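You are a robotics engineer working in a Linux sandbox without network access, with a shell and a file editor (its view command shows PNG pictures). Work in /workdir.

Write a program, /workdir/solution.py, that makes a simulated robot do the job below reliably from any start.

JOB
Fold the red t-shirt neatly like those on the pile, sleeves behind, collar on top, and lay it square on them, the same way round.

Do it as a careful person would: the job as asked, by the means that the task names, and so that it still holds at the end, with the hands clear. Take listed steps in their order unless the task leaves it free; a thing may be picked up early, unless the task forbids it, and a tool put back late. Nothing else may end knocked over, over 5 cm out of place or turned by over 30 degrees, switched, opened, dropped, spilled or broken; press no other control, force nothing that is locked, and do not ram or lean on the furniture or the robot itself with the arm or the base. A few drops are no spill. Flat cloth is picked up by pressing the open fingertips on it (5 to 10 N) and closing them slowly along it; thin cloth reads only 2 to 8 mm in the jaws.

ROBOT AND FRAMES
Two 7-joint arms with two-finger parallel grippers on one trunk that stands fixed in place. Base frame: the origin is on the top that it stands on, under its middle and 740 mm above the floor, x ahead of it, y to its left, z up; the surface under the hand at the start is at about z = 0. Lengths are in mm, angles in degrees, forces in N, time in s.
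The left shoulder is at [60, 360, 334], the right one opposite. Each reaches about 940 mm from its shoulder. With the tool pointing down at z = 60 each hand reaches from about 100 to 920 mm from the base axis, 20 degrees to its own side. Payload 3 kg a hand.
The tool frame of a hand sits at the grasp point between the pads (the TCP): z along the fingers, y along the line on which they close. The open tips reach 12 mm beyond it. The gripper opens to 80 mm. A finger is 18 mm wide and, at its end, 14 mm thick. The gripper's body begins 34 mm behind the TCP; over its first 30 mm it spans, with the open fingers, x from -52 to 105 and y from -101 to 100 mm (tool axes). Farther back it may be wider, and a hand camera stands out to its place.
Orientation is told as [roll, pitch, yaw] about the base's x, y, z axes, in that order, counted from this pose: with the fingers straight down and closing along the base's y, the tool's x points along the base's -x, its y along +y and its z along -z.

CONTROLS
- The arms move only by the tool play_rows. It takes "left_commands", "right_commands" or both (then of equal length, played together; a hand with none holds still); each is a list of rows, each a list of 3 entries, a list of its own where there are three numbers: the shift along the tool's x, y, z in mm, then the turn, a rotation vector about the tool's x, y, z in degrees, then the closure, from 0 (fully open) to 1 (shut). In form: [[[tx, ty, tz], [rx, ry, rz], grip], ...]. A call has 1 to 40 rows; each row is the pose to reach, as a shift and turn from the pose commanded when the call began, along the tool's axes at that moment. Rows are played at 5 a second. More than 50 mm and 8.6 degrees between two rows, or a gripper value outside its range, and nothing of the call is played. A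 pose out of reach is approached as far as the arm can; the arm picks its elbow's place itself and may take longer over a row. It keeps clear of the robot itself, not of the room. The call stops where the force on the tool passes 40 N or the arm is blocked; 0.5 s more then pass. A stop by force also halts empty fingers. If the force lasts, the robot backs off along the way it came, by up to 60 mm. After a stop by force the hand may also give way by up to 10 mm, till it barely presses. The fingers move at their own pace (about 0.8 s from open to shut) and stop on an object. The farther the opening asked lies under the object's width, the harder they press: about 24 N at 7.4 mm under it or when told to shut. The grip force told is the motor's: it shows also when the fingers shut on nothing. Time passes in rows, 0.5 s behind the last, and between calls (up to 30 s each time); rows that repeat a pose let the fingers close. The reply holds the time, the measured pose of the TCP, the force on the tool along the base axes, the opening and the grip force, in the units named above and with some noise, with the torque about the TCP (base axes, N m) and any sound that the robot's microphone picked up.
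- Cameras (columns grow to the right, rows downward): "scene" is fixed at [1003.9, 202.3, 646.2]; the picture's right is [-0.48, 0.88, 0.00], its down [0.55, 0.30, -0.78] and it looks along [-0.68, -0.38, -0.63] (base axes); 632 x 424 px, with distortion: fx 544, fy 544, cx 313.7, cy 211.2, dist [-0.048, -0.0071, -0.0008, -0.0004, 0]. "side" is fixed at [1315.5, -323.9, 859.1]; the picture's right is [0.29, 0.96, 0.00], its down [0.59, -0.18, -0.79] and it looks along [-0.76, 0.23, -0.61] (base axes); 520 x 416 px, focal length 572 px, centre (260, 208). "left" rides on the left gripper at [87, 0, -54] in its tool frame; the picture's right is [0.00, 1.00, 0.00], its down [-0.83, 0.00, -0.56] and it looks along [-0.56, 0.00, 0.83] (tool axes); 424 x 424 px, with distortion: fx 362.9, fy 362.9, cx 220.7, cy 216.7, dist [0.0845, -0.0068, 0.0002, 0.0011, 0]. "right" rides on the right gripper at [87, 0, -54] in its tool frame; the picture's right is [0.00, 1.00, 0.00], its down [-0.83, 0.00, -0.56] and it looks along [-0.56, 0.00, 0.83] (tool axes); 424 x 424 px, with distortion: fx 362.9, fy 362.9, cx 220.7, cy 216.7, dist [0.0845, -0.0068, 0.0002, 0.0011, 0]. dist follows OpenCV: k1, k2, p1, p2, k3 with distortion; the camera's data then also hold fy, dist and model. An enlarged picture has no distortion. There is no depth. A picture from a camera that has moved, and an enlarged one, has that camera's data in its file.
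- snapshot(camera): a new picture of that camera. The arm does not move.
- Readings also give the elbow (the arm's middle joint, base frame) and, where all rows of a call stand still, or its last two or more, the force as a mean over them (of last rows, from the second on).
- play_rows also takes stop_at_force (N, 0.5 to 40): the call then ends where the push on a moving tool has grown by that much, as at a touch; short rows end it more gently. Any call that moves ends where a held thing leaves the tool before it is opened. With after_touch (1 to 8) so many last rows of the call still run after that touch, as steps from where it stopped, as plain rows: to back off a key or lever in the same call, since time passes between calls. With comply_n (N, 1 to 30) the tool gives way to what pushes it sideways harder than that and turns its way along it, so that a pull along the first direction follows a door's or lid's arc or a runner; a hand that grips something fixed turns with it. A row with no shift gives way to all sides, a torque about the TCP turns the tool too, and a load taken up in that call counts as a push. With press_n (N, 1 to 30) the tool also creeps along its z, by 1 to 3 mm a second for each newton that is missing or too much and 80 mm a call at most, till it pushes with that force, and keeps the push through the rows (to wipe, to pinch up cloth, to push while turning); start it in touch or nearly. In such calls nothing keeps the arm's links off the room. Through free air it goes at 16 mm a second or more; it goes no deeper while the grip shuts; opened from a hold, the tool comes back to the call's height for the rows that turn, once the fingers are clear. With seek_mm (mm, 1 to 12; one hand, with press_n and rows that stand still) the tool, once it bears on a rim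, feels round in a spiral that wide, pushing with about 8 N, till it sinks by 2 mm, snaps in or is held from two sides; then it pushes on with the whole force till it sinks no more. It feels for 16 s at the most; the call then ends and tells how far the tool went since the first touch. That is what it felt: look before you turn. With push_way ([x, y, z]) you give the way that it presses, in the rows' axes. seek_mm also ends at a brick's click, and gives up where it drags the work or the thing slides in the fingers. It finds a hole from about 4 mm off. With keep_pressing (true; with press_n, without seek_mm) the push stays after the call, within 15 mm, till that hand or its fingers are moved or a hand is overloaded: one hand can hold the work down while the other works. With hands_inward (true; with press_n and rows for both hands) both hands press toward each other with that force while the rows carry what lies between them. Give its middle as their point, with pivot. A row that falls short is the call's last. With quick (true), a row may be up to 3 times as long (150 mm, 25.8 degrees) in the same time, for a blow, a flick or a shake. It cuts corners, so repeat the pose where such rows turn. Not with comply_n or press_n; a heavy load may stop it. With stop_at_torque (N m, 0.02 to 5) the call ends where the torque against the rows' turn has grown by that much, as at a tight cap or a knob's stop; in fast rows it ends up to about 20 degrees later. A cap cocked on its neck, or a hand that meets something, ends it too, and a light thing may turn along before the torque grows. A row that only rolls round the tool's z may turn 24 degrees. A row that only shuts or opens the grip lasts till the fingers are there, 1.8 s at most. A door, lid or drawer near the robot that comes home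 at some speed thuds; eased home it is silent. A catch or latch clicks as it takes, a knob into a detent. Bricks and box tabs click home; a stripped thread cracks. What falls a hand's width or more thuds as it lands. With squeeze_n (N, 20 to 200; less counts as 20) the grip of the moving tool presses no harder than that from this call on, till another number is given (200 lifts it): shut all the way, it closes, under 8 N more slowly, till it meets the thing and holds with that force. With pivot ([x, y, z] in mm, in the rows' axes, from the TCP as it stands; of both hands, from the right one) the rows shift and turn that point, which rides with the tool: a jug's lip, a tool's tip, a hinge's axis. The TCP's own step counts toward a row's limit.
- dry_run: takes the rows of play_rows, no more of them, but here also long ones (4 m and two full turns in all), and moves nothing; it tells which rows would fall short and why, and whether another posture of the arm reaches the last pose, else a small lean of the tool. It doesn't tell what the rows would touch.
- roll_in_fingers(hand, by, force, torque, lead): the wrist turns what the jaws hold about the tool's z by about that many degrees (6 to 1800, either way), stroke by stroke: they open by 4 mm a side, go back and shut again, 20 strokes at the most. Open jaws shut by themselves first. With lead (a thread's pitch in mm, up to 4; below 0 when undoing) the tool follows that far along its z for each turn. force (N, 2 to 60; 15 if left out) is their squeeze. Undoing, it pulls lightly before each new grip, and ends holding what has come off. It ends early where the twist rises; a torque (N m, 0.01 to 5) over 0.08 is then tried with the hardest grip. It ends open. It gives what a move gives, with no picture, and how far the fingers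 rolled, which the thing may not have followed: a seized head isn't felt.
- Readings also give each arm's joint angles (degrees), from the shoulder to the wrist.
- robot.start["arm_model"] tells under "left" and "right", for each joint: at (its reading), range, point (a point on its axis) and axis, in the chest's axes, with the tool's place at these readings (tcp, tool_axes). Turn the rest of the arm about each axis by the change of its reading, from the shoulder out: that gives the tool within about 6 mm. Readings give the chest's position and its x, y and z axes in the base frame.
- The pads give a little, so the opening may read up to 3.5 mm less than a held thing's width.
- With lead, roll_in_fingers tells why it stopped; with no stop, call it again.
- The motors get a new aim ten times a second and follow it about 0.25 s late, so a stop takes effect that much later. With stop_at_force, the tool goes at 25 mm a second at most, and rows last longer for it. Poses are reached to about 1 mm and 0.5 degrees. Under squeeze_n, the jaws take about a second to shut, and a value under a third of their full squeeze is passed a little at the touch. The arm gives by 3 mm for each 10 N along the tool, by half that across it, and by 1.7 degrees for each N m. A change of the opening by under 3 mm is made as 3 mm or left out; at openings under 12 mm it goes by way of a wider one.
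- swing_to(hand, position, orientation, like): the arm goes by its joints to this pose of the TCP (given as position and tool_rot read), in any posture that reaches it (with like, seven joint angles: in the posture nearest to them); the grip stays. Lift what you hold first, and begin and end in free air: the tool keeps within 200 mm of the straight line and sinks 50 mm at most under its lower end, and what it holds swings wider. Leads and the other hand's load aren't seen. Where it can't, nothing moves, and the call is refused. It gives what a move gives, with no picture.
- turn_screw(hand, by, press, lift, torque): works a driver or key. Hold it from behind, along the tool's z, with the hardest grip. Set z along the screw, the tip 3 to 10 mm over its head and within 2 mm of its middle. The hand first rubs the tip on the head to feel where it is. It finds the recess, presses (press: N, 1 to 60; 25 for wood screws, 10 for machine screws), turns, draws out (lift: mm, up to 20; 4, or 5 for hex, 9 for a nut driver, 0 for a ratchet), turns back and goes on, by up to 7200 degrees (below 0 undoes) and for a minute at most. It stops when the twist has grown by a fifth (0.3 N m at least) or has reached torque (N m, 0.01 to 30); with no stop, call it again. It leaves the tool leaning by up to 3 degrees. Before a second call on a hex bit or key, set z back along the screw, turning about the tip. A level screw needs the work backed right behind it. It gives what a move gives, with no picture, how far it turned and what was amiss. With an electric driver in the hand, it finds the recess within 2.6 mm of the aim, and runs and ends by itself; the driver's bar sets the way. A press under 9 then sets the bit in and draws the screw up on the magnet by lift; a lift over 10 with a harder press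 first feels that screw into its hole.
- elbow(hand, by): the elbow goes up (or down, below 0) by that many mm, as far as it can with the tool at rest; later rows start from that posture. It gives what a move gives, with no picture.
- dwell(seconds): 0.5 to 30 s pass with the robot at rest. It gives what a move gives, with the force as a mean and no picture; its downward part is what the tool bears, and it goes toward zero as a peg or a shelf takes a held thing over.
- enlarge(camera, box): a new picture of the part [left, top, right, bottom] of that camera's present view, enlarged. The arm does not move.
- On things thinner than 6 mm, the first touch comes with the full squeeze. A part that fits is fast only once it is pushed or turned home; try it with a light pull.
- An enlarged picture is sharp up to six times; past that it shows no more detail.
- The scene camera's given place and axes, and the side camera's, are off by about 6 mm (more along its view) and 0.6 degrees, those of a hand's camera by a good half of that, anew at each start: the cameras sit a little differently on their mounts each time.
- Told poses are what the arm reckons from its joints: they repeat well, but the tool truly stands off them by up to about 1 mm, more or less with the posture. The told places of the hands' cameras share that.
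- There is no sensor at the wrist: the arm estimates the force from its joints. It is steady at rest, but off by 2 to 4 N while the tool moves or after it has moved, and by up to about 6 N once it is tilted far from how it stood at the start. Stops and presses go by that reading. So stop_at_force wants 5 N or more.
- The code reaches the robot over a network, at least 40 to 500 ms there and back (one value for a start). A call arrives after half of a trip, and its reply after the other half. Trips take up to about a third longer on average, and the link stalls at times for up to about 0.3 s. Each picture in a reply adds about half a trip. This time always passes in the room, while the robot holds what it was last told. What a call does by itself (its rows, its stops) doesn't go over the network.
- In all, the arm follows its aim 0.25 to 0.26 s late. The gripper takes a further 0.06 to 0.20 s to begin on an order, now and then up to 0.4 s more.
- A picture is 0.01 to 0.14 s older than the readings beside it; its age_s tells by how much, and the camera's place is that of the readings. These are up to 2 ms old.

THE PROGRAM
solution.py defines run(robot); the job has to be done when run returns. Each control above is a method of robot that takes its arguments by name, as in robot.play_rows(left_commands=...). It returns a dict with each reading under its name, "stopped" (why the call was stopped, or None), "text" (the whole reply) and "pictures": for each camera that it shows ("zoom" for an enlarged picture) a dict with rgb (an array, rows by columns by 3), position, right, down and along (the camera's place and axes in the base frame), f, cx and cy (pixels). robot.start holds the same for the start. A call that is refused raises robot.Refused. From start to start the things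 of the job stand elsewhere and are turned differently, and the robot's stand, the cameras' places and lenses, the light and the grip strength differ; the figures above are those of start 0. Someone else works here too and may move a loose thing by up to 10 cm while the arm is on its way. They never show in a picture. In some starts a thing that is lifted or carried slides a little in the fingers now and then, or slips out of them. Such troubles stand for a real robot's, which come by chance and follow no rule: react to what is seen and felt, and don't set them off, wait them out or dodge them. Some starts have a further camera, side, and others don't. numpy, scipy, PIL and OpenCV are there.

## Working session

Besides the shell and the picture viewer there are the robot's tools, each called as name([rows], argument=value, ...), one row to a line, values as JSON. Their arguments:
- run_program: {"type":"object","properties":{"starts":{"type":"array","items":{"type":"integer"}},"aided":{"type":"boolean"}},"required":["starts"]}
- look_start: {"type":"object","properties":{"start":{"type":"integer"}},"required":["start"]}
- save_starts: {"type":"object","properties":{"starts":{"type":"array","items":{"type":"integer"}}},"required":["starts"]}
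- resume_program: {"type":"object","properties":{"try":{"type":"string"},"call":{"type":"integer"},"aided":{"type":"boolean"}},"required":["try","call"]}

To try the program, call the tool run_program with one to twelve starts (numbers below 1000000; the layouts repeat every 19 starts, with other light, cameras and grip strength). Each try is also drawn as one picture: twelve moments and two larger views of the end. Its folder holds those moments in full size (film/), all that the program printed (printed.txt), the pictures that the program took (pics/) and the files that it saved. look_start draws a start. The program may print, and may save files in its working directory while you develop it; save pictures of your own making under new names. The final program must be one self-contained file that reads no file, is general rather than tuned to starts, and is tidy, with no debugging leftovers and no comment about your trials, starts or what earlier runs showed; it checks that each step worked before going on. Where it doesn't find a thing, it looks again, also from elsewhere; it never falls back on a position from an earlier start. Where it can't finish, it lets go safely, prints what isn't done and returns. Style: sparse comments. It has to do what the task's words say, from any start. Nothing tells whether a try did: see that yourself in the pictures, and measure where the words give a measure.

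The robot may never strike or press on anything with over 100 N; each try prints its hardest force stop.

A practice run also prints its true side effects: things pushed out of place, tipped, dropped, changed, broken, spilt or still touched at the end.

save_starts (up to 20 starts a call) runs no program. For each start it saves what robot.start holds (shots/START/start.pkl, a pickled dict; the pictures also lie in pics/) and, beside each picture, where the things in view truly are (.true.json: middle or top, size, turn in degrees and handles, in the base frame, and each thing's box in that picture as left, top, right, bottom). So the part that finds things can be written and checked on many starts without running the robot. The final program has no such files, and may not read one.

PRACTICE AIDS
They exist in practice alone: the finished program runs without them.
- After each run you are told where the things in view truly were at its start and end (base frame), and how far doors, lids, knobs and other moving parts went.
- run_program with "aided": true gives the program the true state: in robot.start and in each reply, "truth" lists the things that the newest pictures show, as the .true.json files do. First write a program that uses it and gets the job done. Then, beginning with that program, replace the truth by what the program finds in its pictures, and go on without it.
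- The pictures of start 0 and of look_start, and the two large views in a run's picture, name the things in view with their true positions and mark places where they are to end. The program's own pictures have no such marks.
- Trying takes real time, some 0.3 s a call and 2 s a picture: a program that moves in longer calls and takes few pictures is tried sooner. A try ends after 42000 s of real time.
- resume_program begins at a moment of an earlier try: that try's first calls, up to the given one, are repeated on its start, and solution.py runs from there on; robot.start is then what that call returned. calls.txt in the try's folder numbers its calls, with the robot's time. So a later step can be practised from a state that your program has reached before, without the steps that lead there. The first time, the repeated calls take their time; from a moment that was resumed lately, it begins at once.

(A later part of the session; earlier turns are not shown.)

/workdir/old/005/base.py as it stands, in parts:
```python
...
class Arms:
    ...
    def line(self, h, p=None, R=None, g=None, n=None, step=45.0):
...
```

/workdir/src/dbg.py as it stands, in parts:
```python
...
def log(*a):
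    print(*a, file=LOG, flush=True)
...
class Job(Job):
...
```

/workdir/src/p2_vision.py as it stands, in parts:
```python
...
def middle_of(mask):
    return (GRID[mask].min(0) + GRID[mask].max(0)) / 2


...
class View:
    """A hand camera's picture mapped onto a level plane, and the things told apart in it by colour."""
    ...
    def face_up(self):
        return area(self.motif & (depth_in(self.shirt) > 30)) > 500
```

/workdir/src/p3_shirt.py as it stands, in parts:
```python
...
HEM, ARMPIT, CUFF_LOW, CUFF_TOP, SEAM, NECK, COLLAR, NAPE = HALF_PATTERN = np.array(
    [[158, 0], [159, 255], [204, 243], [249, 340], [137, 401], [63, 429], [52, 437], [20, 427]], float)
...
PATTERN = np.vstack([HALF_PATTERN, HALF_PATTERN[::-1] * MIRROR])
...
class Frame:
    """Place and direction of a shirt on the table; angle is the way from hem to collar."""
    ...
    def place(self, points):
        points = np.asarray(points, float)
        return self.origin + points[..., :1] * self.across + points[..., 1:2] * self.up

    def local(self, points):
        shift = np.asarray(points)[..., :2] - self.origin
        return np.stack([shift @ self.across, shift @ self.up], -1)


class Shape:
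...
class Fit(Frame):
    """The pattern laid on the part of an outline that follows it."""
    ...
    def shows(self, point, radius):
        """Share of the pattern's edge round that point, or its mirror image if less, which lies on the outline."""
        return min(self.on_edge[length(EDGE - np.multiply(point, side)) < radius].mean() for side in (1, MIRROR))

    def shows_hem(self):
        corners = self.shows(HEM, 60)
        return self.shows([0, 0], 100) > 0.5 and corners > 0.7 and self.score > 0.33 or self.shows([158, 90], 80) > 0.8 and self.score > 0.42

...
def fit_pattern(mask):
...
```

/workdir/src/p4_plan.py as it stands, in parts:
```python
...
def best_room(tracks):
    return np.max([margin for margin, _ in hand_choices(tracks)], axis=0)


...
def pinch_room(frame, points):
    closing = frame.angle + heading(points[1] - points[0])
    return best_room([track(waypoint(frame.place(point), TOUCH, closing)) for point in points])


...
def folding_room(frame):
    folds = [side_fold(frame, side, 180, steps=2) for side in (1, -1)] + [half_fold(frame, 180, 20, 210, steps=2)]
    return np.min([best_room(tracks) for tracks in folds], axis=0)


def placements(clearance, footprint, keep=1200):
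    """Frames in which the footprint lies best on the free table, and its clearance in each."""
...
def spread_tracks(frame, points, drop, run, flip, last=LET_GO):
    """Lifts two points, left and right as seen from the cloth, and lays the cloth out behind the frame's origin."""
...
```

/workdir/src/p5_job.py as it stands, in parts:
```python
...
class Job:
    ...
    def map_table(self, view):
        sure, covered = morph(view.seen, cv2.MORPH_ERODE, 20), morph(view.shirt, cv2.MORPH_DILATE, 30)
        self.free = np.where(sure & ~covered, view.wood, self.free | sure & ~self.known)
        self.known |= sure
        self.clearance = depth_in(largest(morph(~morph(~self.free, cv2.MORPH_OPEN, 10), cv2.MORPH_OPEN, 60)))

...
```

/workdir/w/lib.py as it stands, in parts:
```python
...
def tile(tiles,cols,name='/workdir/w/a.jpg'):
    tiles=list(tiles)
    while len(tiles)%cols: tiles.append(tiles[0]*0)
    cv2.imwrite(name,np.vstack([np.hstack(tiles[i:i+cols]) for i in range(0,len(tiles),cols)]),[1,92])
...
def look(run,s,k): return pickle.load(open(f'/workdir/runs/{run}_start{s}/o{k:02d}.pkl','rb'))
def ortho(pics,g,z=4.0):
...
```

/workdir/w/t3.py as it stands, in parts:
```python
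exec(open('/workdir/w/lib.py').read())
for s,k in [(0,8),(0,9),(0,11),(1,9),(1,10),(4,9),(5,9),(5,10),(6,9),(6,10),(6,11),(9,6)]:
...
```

View /workdir/w/b.jpg

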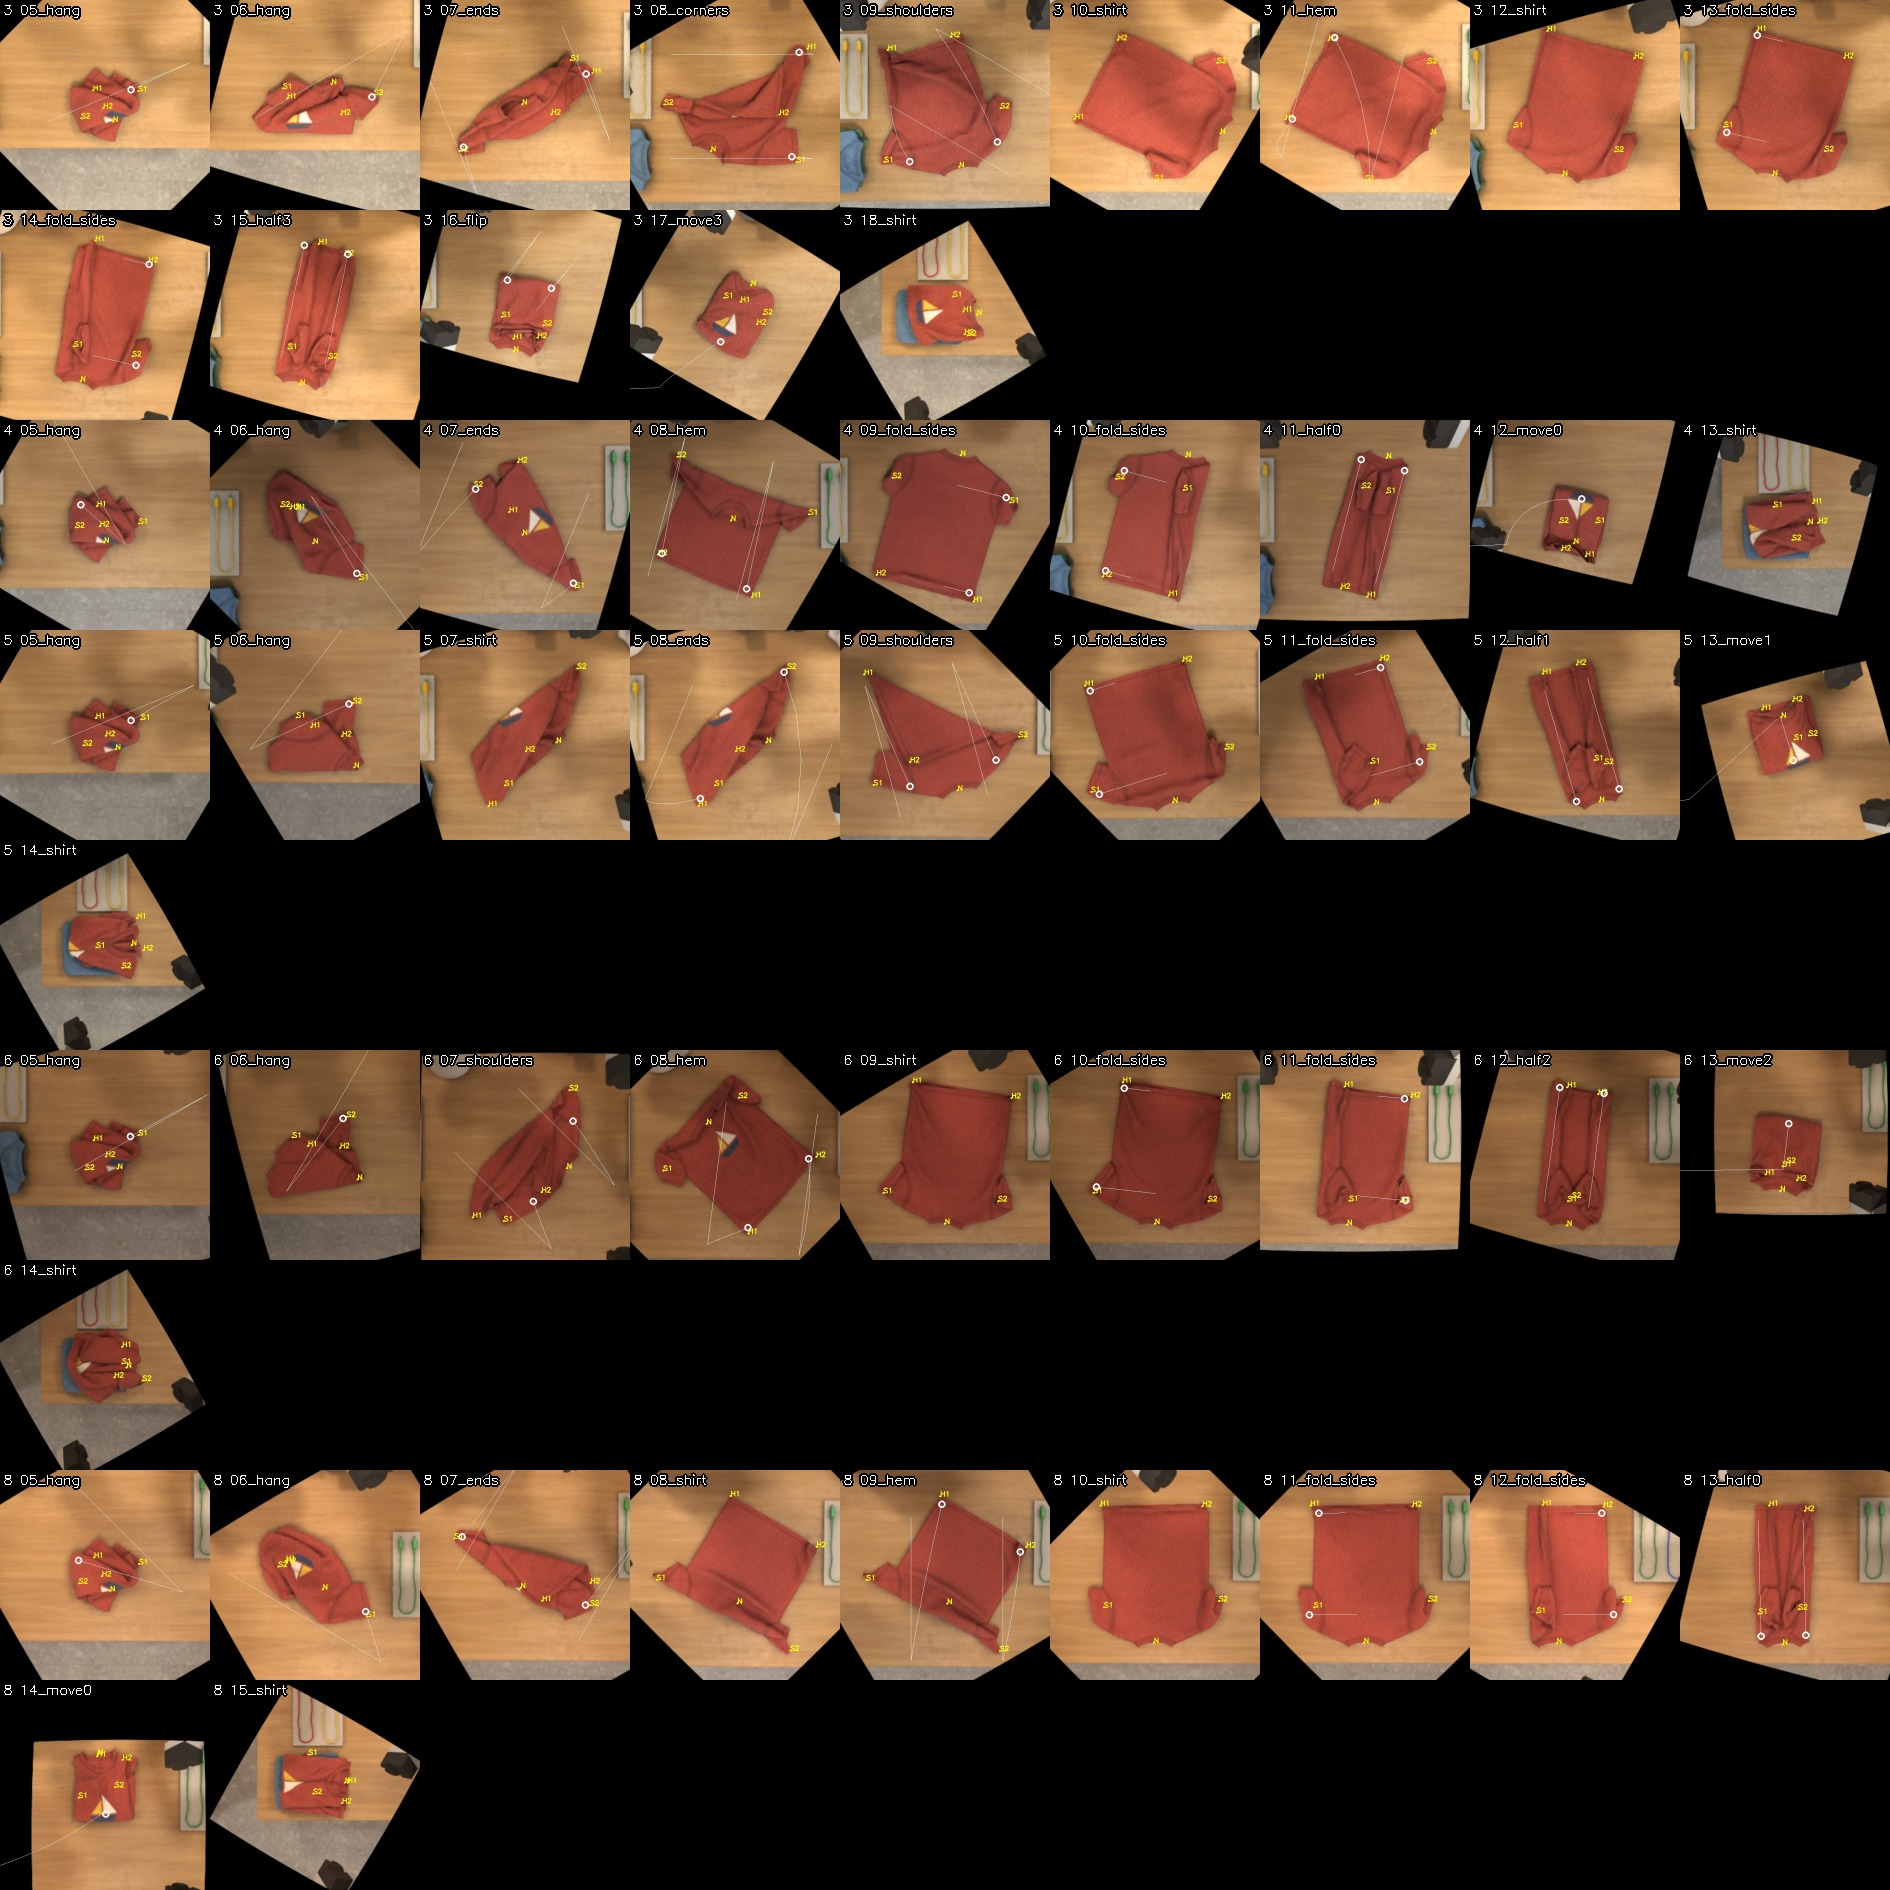

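View /workdir/w/a.jpg

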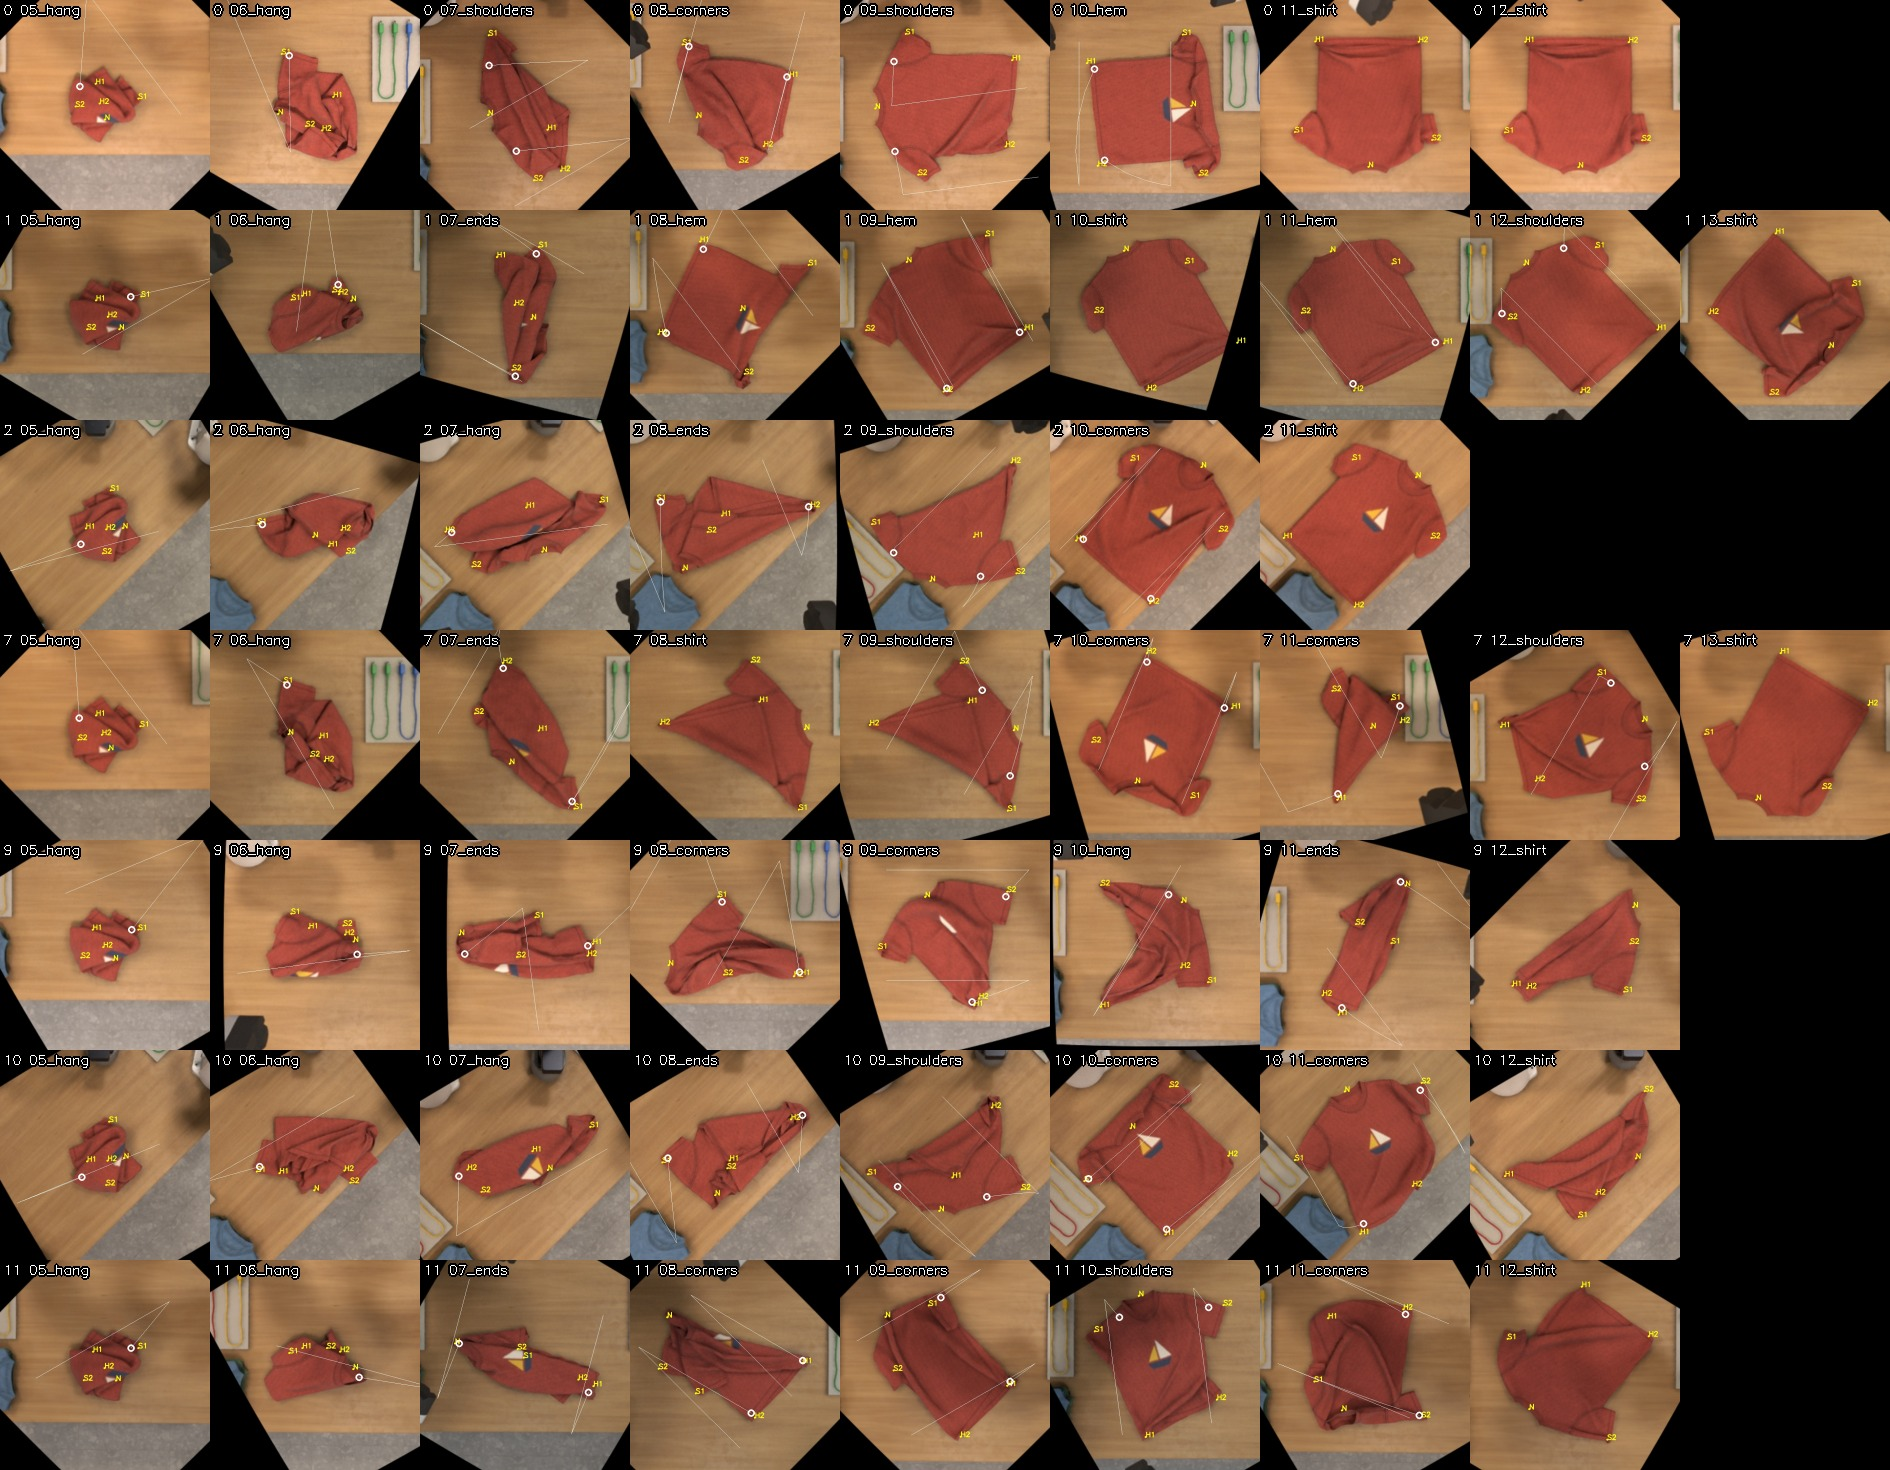

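```bash
cd /workdir; cat > w/close.py <<'E'
# close.py RUN half size cols s:k s:k ...
exec(open('/workdir/w/lib.py').read())
run,half,size,cols=sys.argv[1],*map(int,sys.argv[2:5]); T=[]
for a in sys.argv[5:]:
    if '/' in a: run,a=a.split('/')
    s,k=a.split(':')
    d=glob.glob(f'/workdir/runs/{run}_*start{s}')[0] if s else glob.glob(f'/workdir/runs/{run}_*')[0]
    if k[0]=='s':
        f=sorted(glob.glob(f'{d}/{k}*.jpg')); im=cv2.resize(cv2.imread(f[0]),(size,size),interpolation=cv2.INTER_AREA) if f else np.zeros((size,size,3),np.uint8)
    else:
        o=pickle.load(open(f'{d}/o{int(k):02d}.pkl','rb')); v=View(o['pic'],o['level']); c=middle_of(v.shirt)
        im=ortho([o['pic']],(np.dstack(np.mgrid[0:size,0:size])/size-.5)*2*half+c,o['level'])
        im=np.clip(im*(185/np.median(v.rgb[v.shirt][:,0])),0,255).astype(np.uint8)
    cv2.putText(im,f'{run} {a}',(5,16),0,.5,(0,0,0),2); T.append(im)
tile(T,cols)
E
python3 w/close.py 006 170 380 5 3:16 3:17 3:s17 3:18 3:s18 4:s11 4:12 4:s12 4:13 4:s13 5:s12 5:13 5:s13 5:14 5:s14 6:s12 6:13 6:s13 6:14 6:s14 8:s13 8:14 8:s14 8:15 8:s15; grep -h '^flat\|^strip\|^packet\|^flipped\|^placed\|^pile' runs/006_start{3,4,5,6,8}/log.txt; grep -A100 'look 13' runs/006_start8/log.txt | cut -c1-140
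```

```text
pile [571, -447] 92 [180, 217]
flat [164, -7] 347 [187, 186]
strip [159, -20] 348 [[-91, 70], [-100, 80], [-96, 81], [-92, 78]] [-5, 437]
packet [466, -71] -10 [189, 236] 0.88
flipped [345, -48] 149 [183, 230] 0.89
placed [563, -422] 96 [186, 224] 0.82
pile [619, -403] 92 [183, 220]
flat [642, -73] 165 [201, 181]
strip [648, -65] 166 [[-91, 80], [-94, 82], [-89, 74], [-86, 74]] [-1, 435]
packet [552, -40] -14 [181, 205] 0.9
placed [605, -376] 104 [186, 218] 0.88
pile [563, -401] 92 [180, 216]
flat [242, -54] 17 [232, 193]
strip [250, -43] 16 [[-92, 107], [-88, 105], [-84, 98], [-77, 94]] [2, 433]
packet [362, -19] -163 [205, 205] 0.9
placed [541, -367] 75 [193, 230] 0.73
pile [568, -550] 91 [179, 213]
flat [214, -12] 354 [215, 192]
strip [209, -16] 352 [[-96, 92], [-98, 94], [-105, 90], [-108, 88]] [-5, 435]
packet [517, -52] -7 [210, 239] 0.88
placed [572, -524] 98 [220, 226] 0.75
pile [623, -559] 92 [178, 213]
flat [260, -45] 1 [197, 193]
strip [255, -54] 1 [[-109, 75], [-97, 79], [-86, 80], [-79, 81]] [1, 435]
packet [359, -43] -179 [194, 220] 0.86
placed [630, -539] 82 [184, 213] 0.89
== look 13 shirt call72 0.51 37.0
strip [255, -54] 1 [[-109, 75], [-97, 79], [-86, 80], [-79, 81]] [1, 435]
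>> carry half0 22 {'l': [[655, 24, 14, -89, -8], [303, 15, 34, -89, -8]], 'r': [[658, -112, 14, 91, -8], [306, -121, 34, 91, -8]]}
 #75 rise elbow[21, -350, 658] R2509 t221.4 r[389, 25] z503.7 w79.0 F0 ['right hand out of reach, approached as far as the arm can: row 1']
 #76 travel n16 R2519 t226.2 l[655, 24] z99.7 w32.0 F-2 r[658, -112] z100.1 w31.9 F-0 
 #77 pinch n6 R2550 t228.1 l[656, 23] z23.6 w32.0 F-0 r[658, -113] z23.4 w31.9 F1 
 #78 pinch n5 R2593 t229.9 l[657, 21] z16.4 w32.0 F8 r[659, -111] z17.1 w32.0 F8 
 #79 pinch n4 R2650 t232.2 l[656, 20] z17.1 w10.4 F-0 r[659, -112] z17.8 w13.1 F4 !!['stopped in row 2 (right hand): the held thing left the
 #80 carry n18 R2758 t236.6 l[303, 16] z33.1 w2.9 F-0 r[306, -121] z33.6 w4.7 F3 
 #81 let_go n8 R2817 t239.0 l[286, 16] z109.1 w31.7 F-3 r[290, -121] z108.6 w32.2 F1 
 #82 travel n14 R2843 t242.6 l[431, 500] z258.9 w79.7 F-2 r[473, 40] z384.6 w79.2 F-0 
== look 14 shirt call83 0.26 47.0
packet [359, -43] -179 [194, 220] 0.86
>> carry move0 39 {'r': [[447, -42, 14, 91, 0], [626, -624, 66, 2, 0]]}
 #86 travel n8 R2854 t246.6 l[430, 500] z259.7 w79.7 F-3 r[447, -41] z100.3 w41.2 F1 
 #87 pinch n6 R2893 t249.1 r[447, -43] z23.3 w38.3 F3 
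 #88 pinch n5 R2941 t250.8 r[447, -42] z20.4 w38.3 F6 
 #89 pinch n4 R3143 t258.2 r[448, -42] z23.5 w6.7 F2 
 #90 carry n31 R3309 t265.2 r[625, -624] z65.3 w6.5 F3 
 #91 let_go n8 R3351 t267.6 r[625, -644] z141.2 w39.6 F1 
 #92 travel n13 R3358 t271.0 l[429, 500] z260.0 w79.7 F-3 r[664, -490] z385.0 w79.6 F1 
== look 15 shirt call93 0.25 82.0
placed [630, -539] 82 [184, 213] 0.89
 #95 travel n11 R3368 t275.2 l[430, 500] z260.1 w79.7 F-2 r[430, -500] z259.2 w79.6 F1 
```

View /workdir/w/a.jpg

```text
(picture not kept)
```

```bash
cd /workdir; cat > w/t1.py <<'E'
exec(open('/workdir/w/lib.py').read())
run=sys.argv[1]; cols=[]
for s in sys.argv[2:]:
    L=open(f'runs/{run}_start{s}/log.txt').read().split('== look ')[1:]
    ks=[i+1 for i,l in enumerate(L) if '>> carry fold_sides' in l][:2]; ks.append(ks[-1]+1); f=None; C=[]
    for n,k in enumerate(ks):
        o=look(run,s,k); v=View(o['pic'],o['level'])
        f=fit_pattern(v.shirt)[0] if f is None else Fit(Shape(v.shirt),f.place([8*(3-2*n),0]),f.angle)
        yy,xx=np.mgrid[0:400,0:380]*1.25
        im=ortho([o['pic']],f.place(np.dstack([xx-237.,470.-yy])),o['level'])
        im=np.clip(im*(190/np.median(v.rgb[v.shirt][:,0])),0,255).astype(np.uint8)
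        q=lambda p:tuple(map(int,np.round((np.array(p)*[1,-1]+[237,470])/1.25)))
        for x in(-90,90): cv2.line(im,q([x,-20]),q([x,460]),(0,255,0),1)
        out=''
        if n<2:
            for h,(a,b) in eval(re.search(r'carry fold_sides \S+ (.*)',L[k-1]).group(1)).items():
                cv2.arrowedLine(im,q(f.local(a)),q(f.local(b)),(255,255,255),1)
        t=o['truth']
        print(s,k,'frame',f.origin.round(),round(f.angle,1),'truth in frame',t and f.local(t['own_corners'][:2]+[t['neck']]).round().tolist(),t and t['top_z'])
        C.append(im)
    cols.append(np.vstack(C))
tile(cols,len(cols))
E
python3 w/t1.py 006 3 4 5 6 8
cat > w/t4.py <<'E'
exec(open('/workdir/w/lib.py').read())
import time
class RB: start=pickle.load(open('/workdir/shots/0/start.pkl','rb'))
def job_at(run,s,k):
    j=Job(RB); o=look(run,s,k); v=View(o['pic'],o['level'])
    j.free=np.unpackbits(o['free']).reshape(j.free.shape)>0; j.known[:]=True; j.map_table(v)
    j.history,j.released=o['history'],o['released']
    return j,v
E
cat > w/t5.py <<'E'
exec(open('/workdir/w/t4.py').read())
for s,k in [(0,9),(2,10),(2,11),(7,10),(10,10),(7,13),(0,12)]:
    j,v=job_at('006',s,k); fits=fit_pattern(v.shirt); f=next((f for f in fits if f.shows_hem()),None)
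    print(s,k,round(fits[0].score,2),round(fits[0].shows(HEM,60),2),f is not None,v.face_up(),end=' ')
    f=f or fits[0]; pts=f.place([[140,20],[-140,20]]); print(pts.round().tolist(),'pinch',round(pinch_room(f,np.array([[140,20],[-140,20]]))))
    fr,cl=placements(j.clearance,[0,35]-np.clip(PATTERN,[-195,0],[195,999])); la=folding_room(Frame(fr.place([0,35]),fr.angle+180))
    for flip in (0,1):
        re_=best_room(spread_tracks(fr,pts,402,402,flip)); i=np.min([re_,cl,la],0).argmax(); print('   ',flip,fr.origin[i].round(),fr.angle[i],round(re_[i]),round(cl[i]),round(la[i]))
E
python3 w/t5.py
```

```text
3 13 frame [164.  -7.] 346.6 truth in frame [[146.0, 14.0], [-131.0, 33.0], [-2.0, 431.0]] 35.0
3 14 frame [171. -28.] 347.3 truth in frame [[34.0, -6.0], [-139.0, 21.0], [-17.0, 421.0]] 34.0
3 15 frame [159. -20.] 348.4 truth in frame [[26.0, 2.0], [-59.0, 20.0], [-5.0, 433.0]] 41.0
4 9 frame [642. -73.] 165.5 truth in frame [[161.0, 5.0], [-145.0, 10.0], [12.0, 427.0]] 38.0
4 10 frame [648. -63.] 164.7 truth in frame [[64.0, 7.0], [-146.0, 8.0], [2.0, 428.0]] 38.0
4 11 frame [648. -65.] 165.6 truth in frame [[53.0, 2.0], [-31.0, 6.0], [5.0, 426.0]] 36.0
5 10 frame [242. -54.] 17.4 truth in frame [[153.0, 8.0], [-154.0, 25.0], [3.0, 428.0]] 45.0
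5 11 frame [252. -56.] 16.0 truth in frame [[58.0, 6.0], [-148.0, 6.0], [-10.0, 423.0]] 38.0
5 12 frame [250. -43.] 16.0 truth in frame [[60.0, 0.0], [-48.0, 2.0], [1.0, 422.0]] 41.0
6 10 frame [214. -12.] 353.6 truth in frame [[149.0, 11.0], [-155.0, 25.0], [4.0, 428.0]] 33.0
6 11 frame [211. -28.] 354.3 truth in frame [[44.0, 10.0], [-161.0, 21.0], [-6.0, 428.0]] 33.0
6 12 frame [209. -16.] 352.4 truth in frame [[45.0, 11.0], [-51.0, 19.0], [-9.0, 428.0]] 34.0
8 11 frame [260. -45.] 0.7 truth in frame [[168.0, 4.0], [-143.0, 10.0], [10.0, 424.0]] 35.0
8 12 frame [259. -60.] -0.0 truth in frame [[38.0, 3.0], [-147.0, 8.0], [-5.0, 424.0]] 32.0
8 13 frame [255. -54.] 1.4 truth in frame [[34.0, 4.0], [-74.0, 23.0], [3.0, 428.0]] 37.0
0 9 0.43 0.0 False False [[241.0, 176.0], [521.0, 179.0]] pinch 23
    0 [607.  17.] 7.5 5 79 27
    1 [212.  24.] 157.5 5 62 10
2 10 0.43 0.27 True True [[566.0, -17.0], [403.0, -244.0]] pinch 37
    0 [ 495. -219.] -45.0 -23 3 10
    1 [164. -24.] 157.5 -12 5 -14
2 11 0.62 0.79 True True [[613.0, -109.0], [413.0, -305.0]] pinch 37
    0 [ 495. -219.] -45.0 -23 1 10
    1 [193.  83.] 135.0 -22 3 -25
7 10 0.44 0.4 False True [[240.0, -137.0], [374.0, 109.0]] pinch 32
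    0 [286. -52.] -180.0 18 44 12
    1 [ 620. -144.] -22.5 28 34 30
10 10 0.38 0.43 False True [[370.0, 100.0], [564.0, -102.0]] pinch 35
    0 [ 495. -219.] -45.0 -23 6 10
    1 [164. -24.] 157.5 -12 6 -14
7 13 0.67 1.0 True False [[234.0, -131.0], [374.0, 111.0]] pinch 32
    0 [286. -68.] -180.0 14 60 9
    1 [ 604. -177.] -30.0 31 42 23
0 12 0.44 0.79 True False [[303.0, -136.0], [303.0, 144.0]] pinch 34
    0 [286.  -4.] -180.0 24 68 31
    1 [620. 120.] 22.5 33 43 32
```

View /workdir/w/a.jpg

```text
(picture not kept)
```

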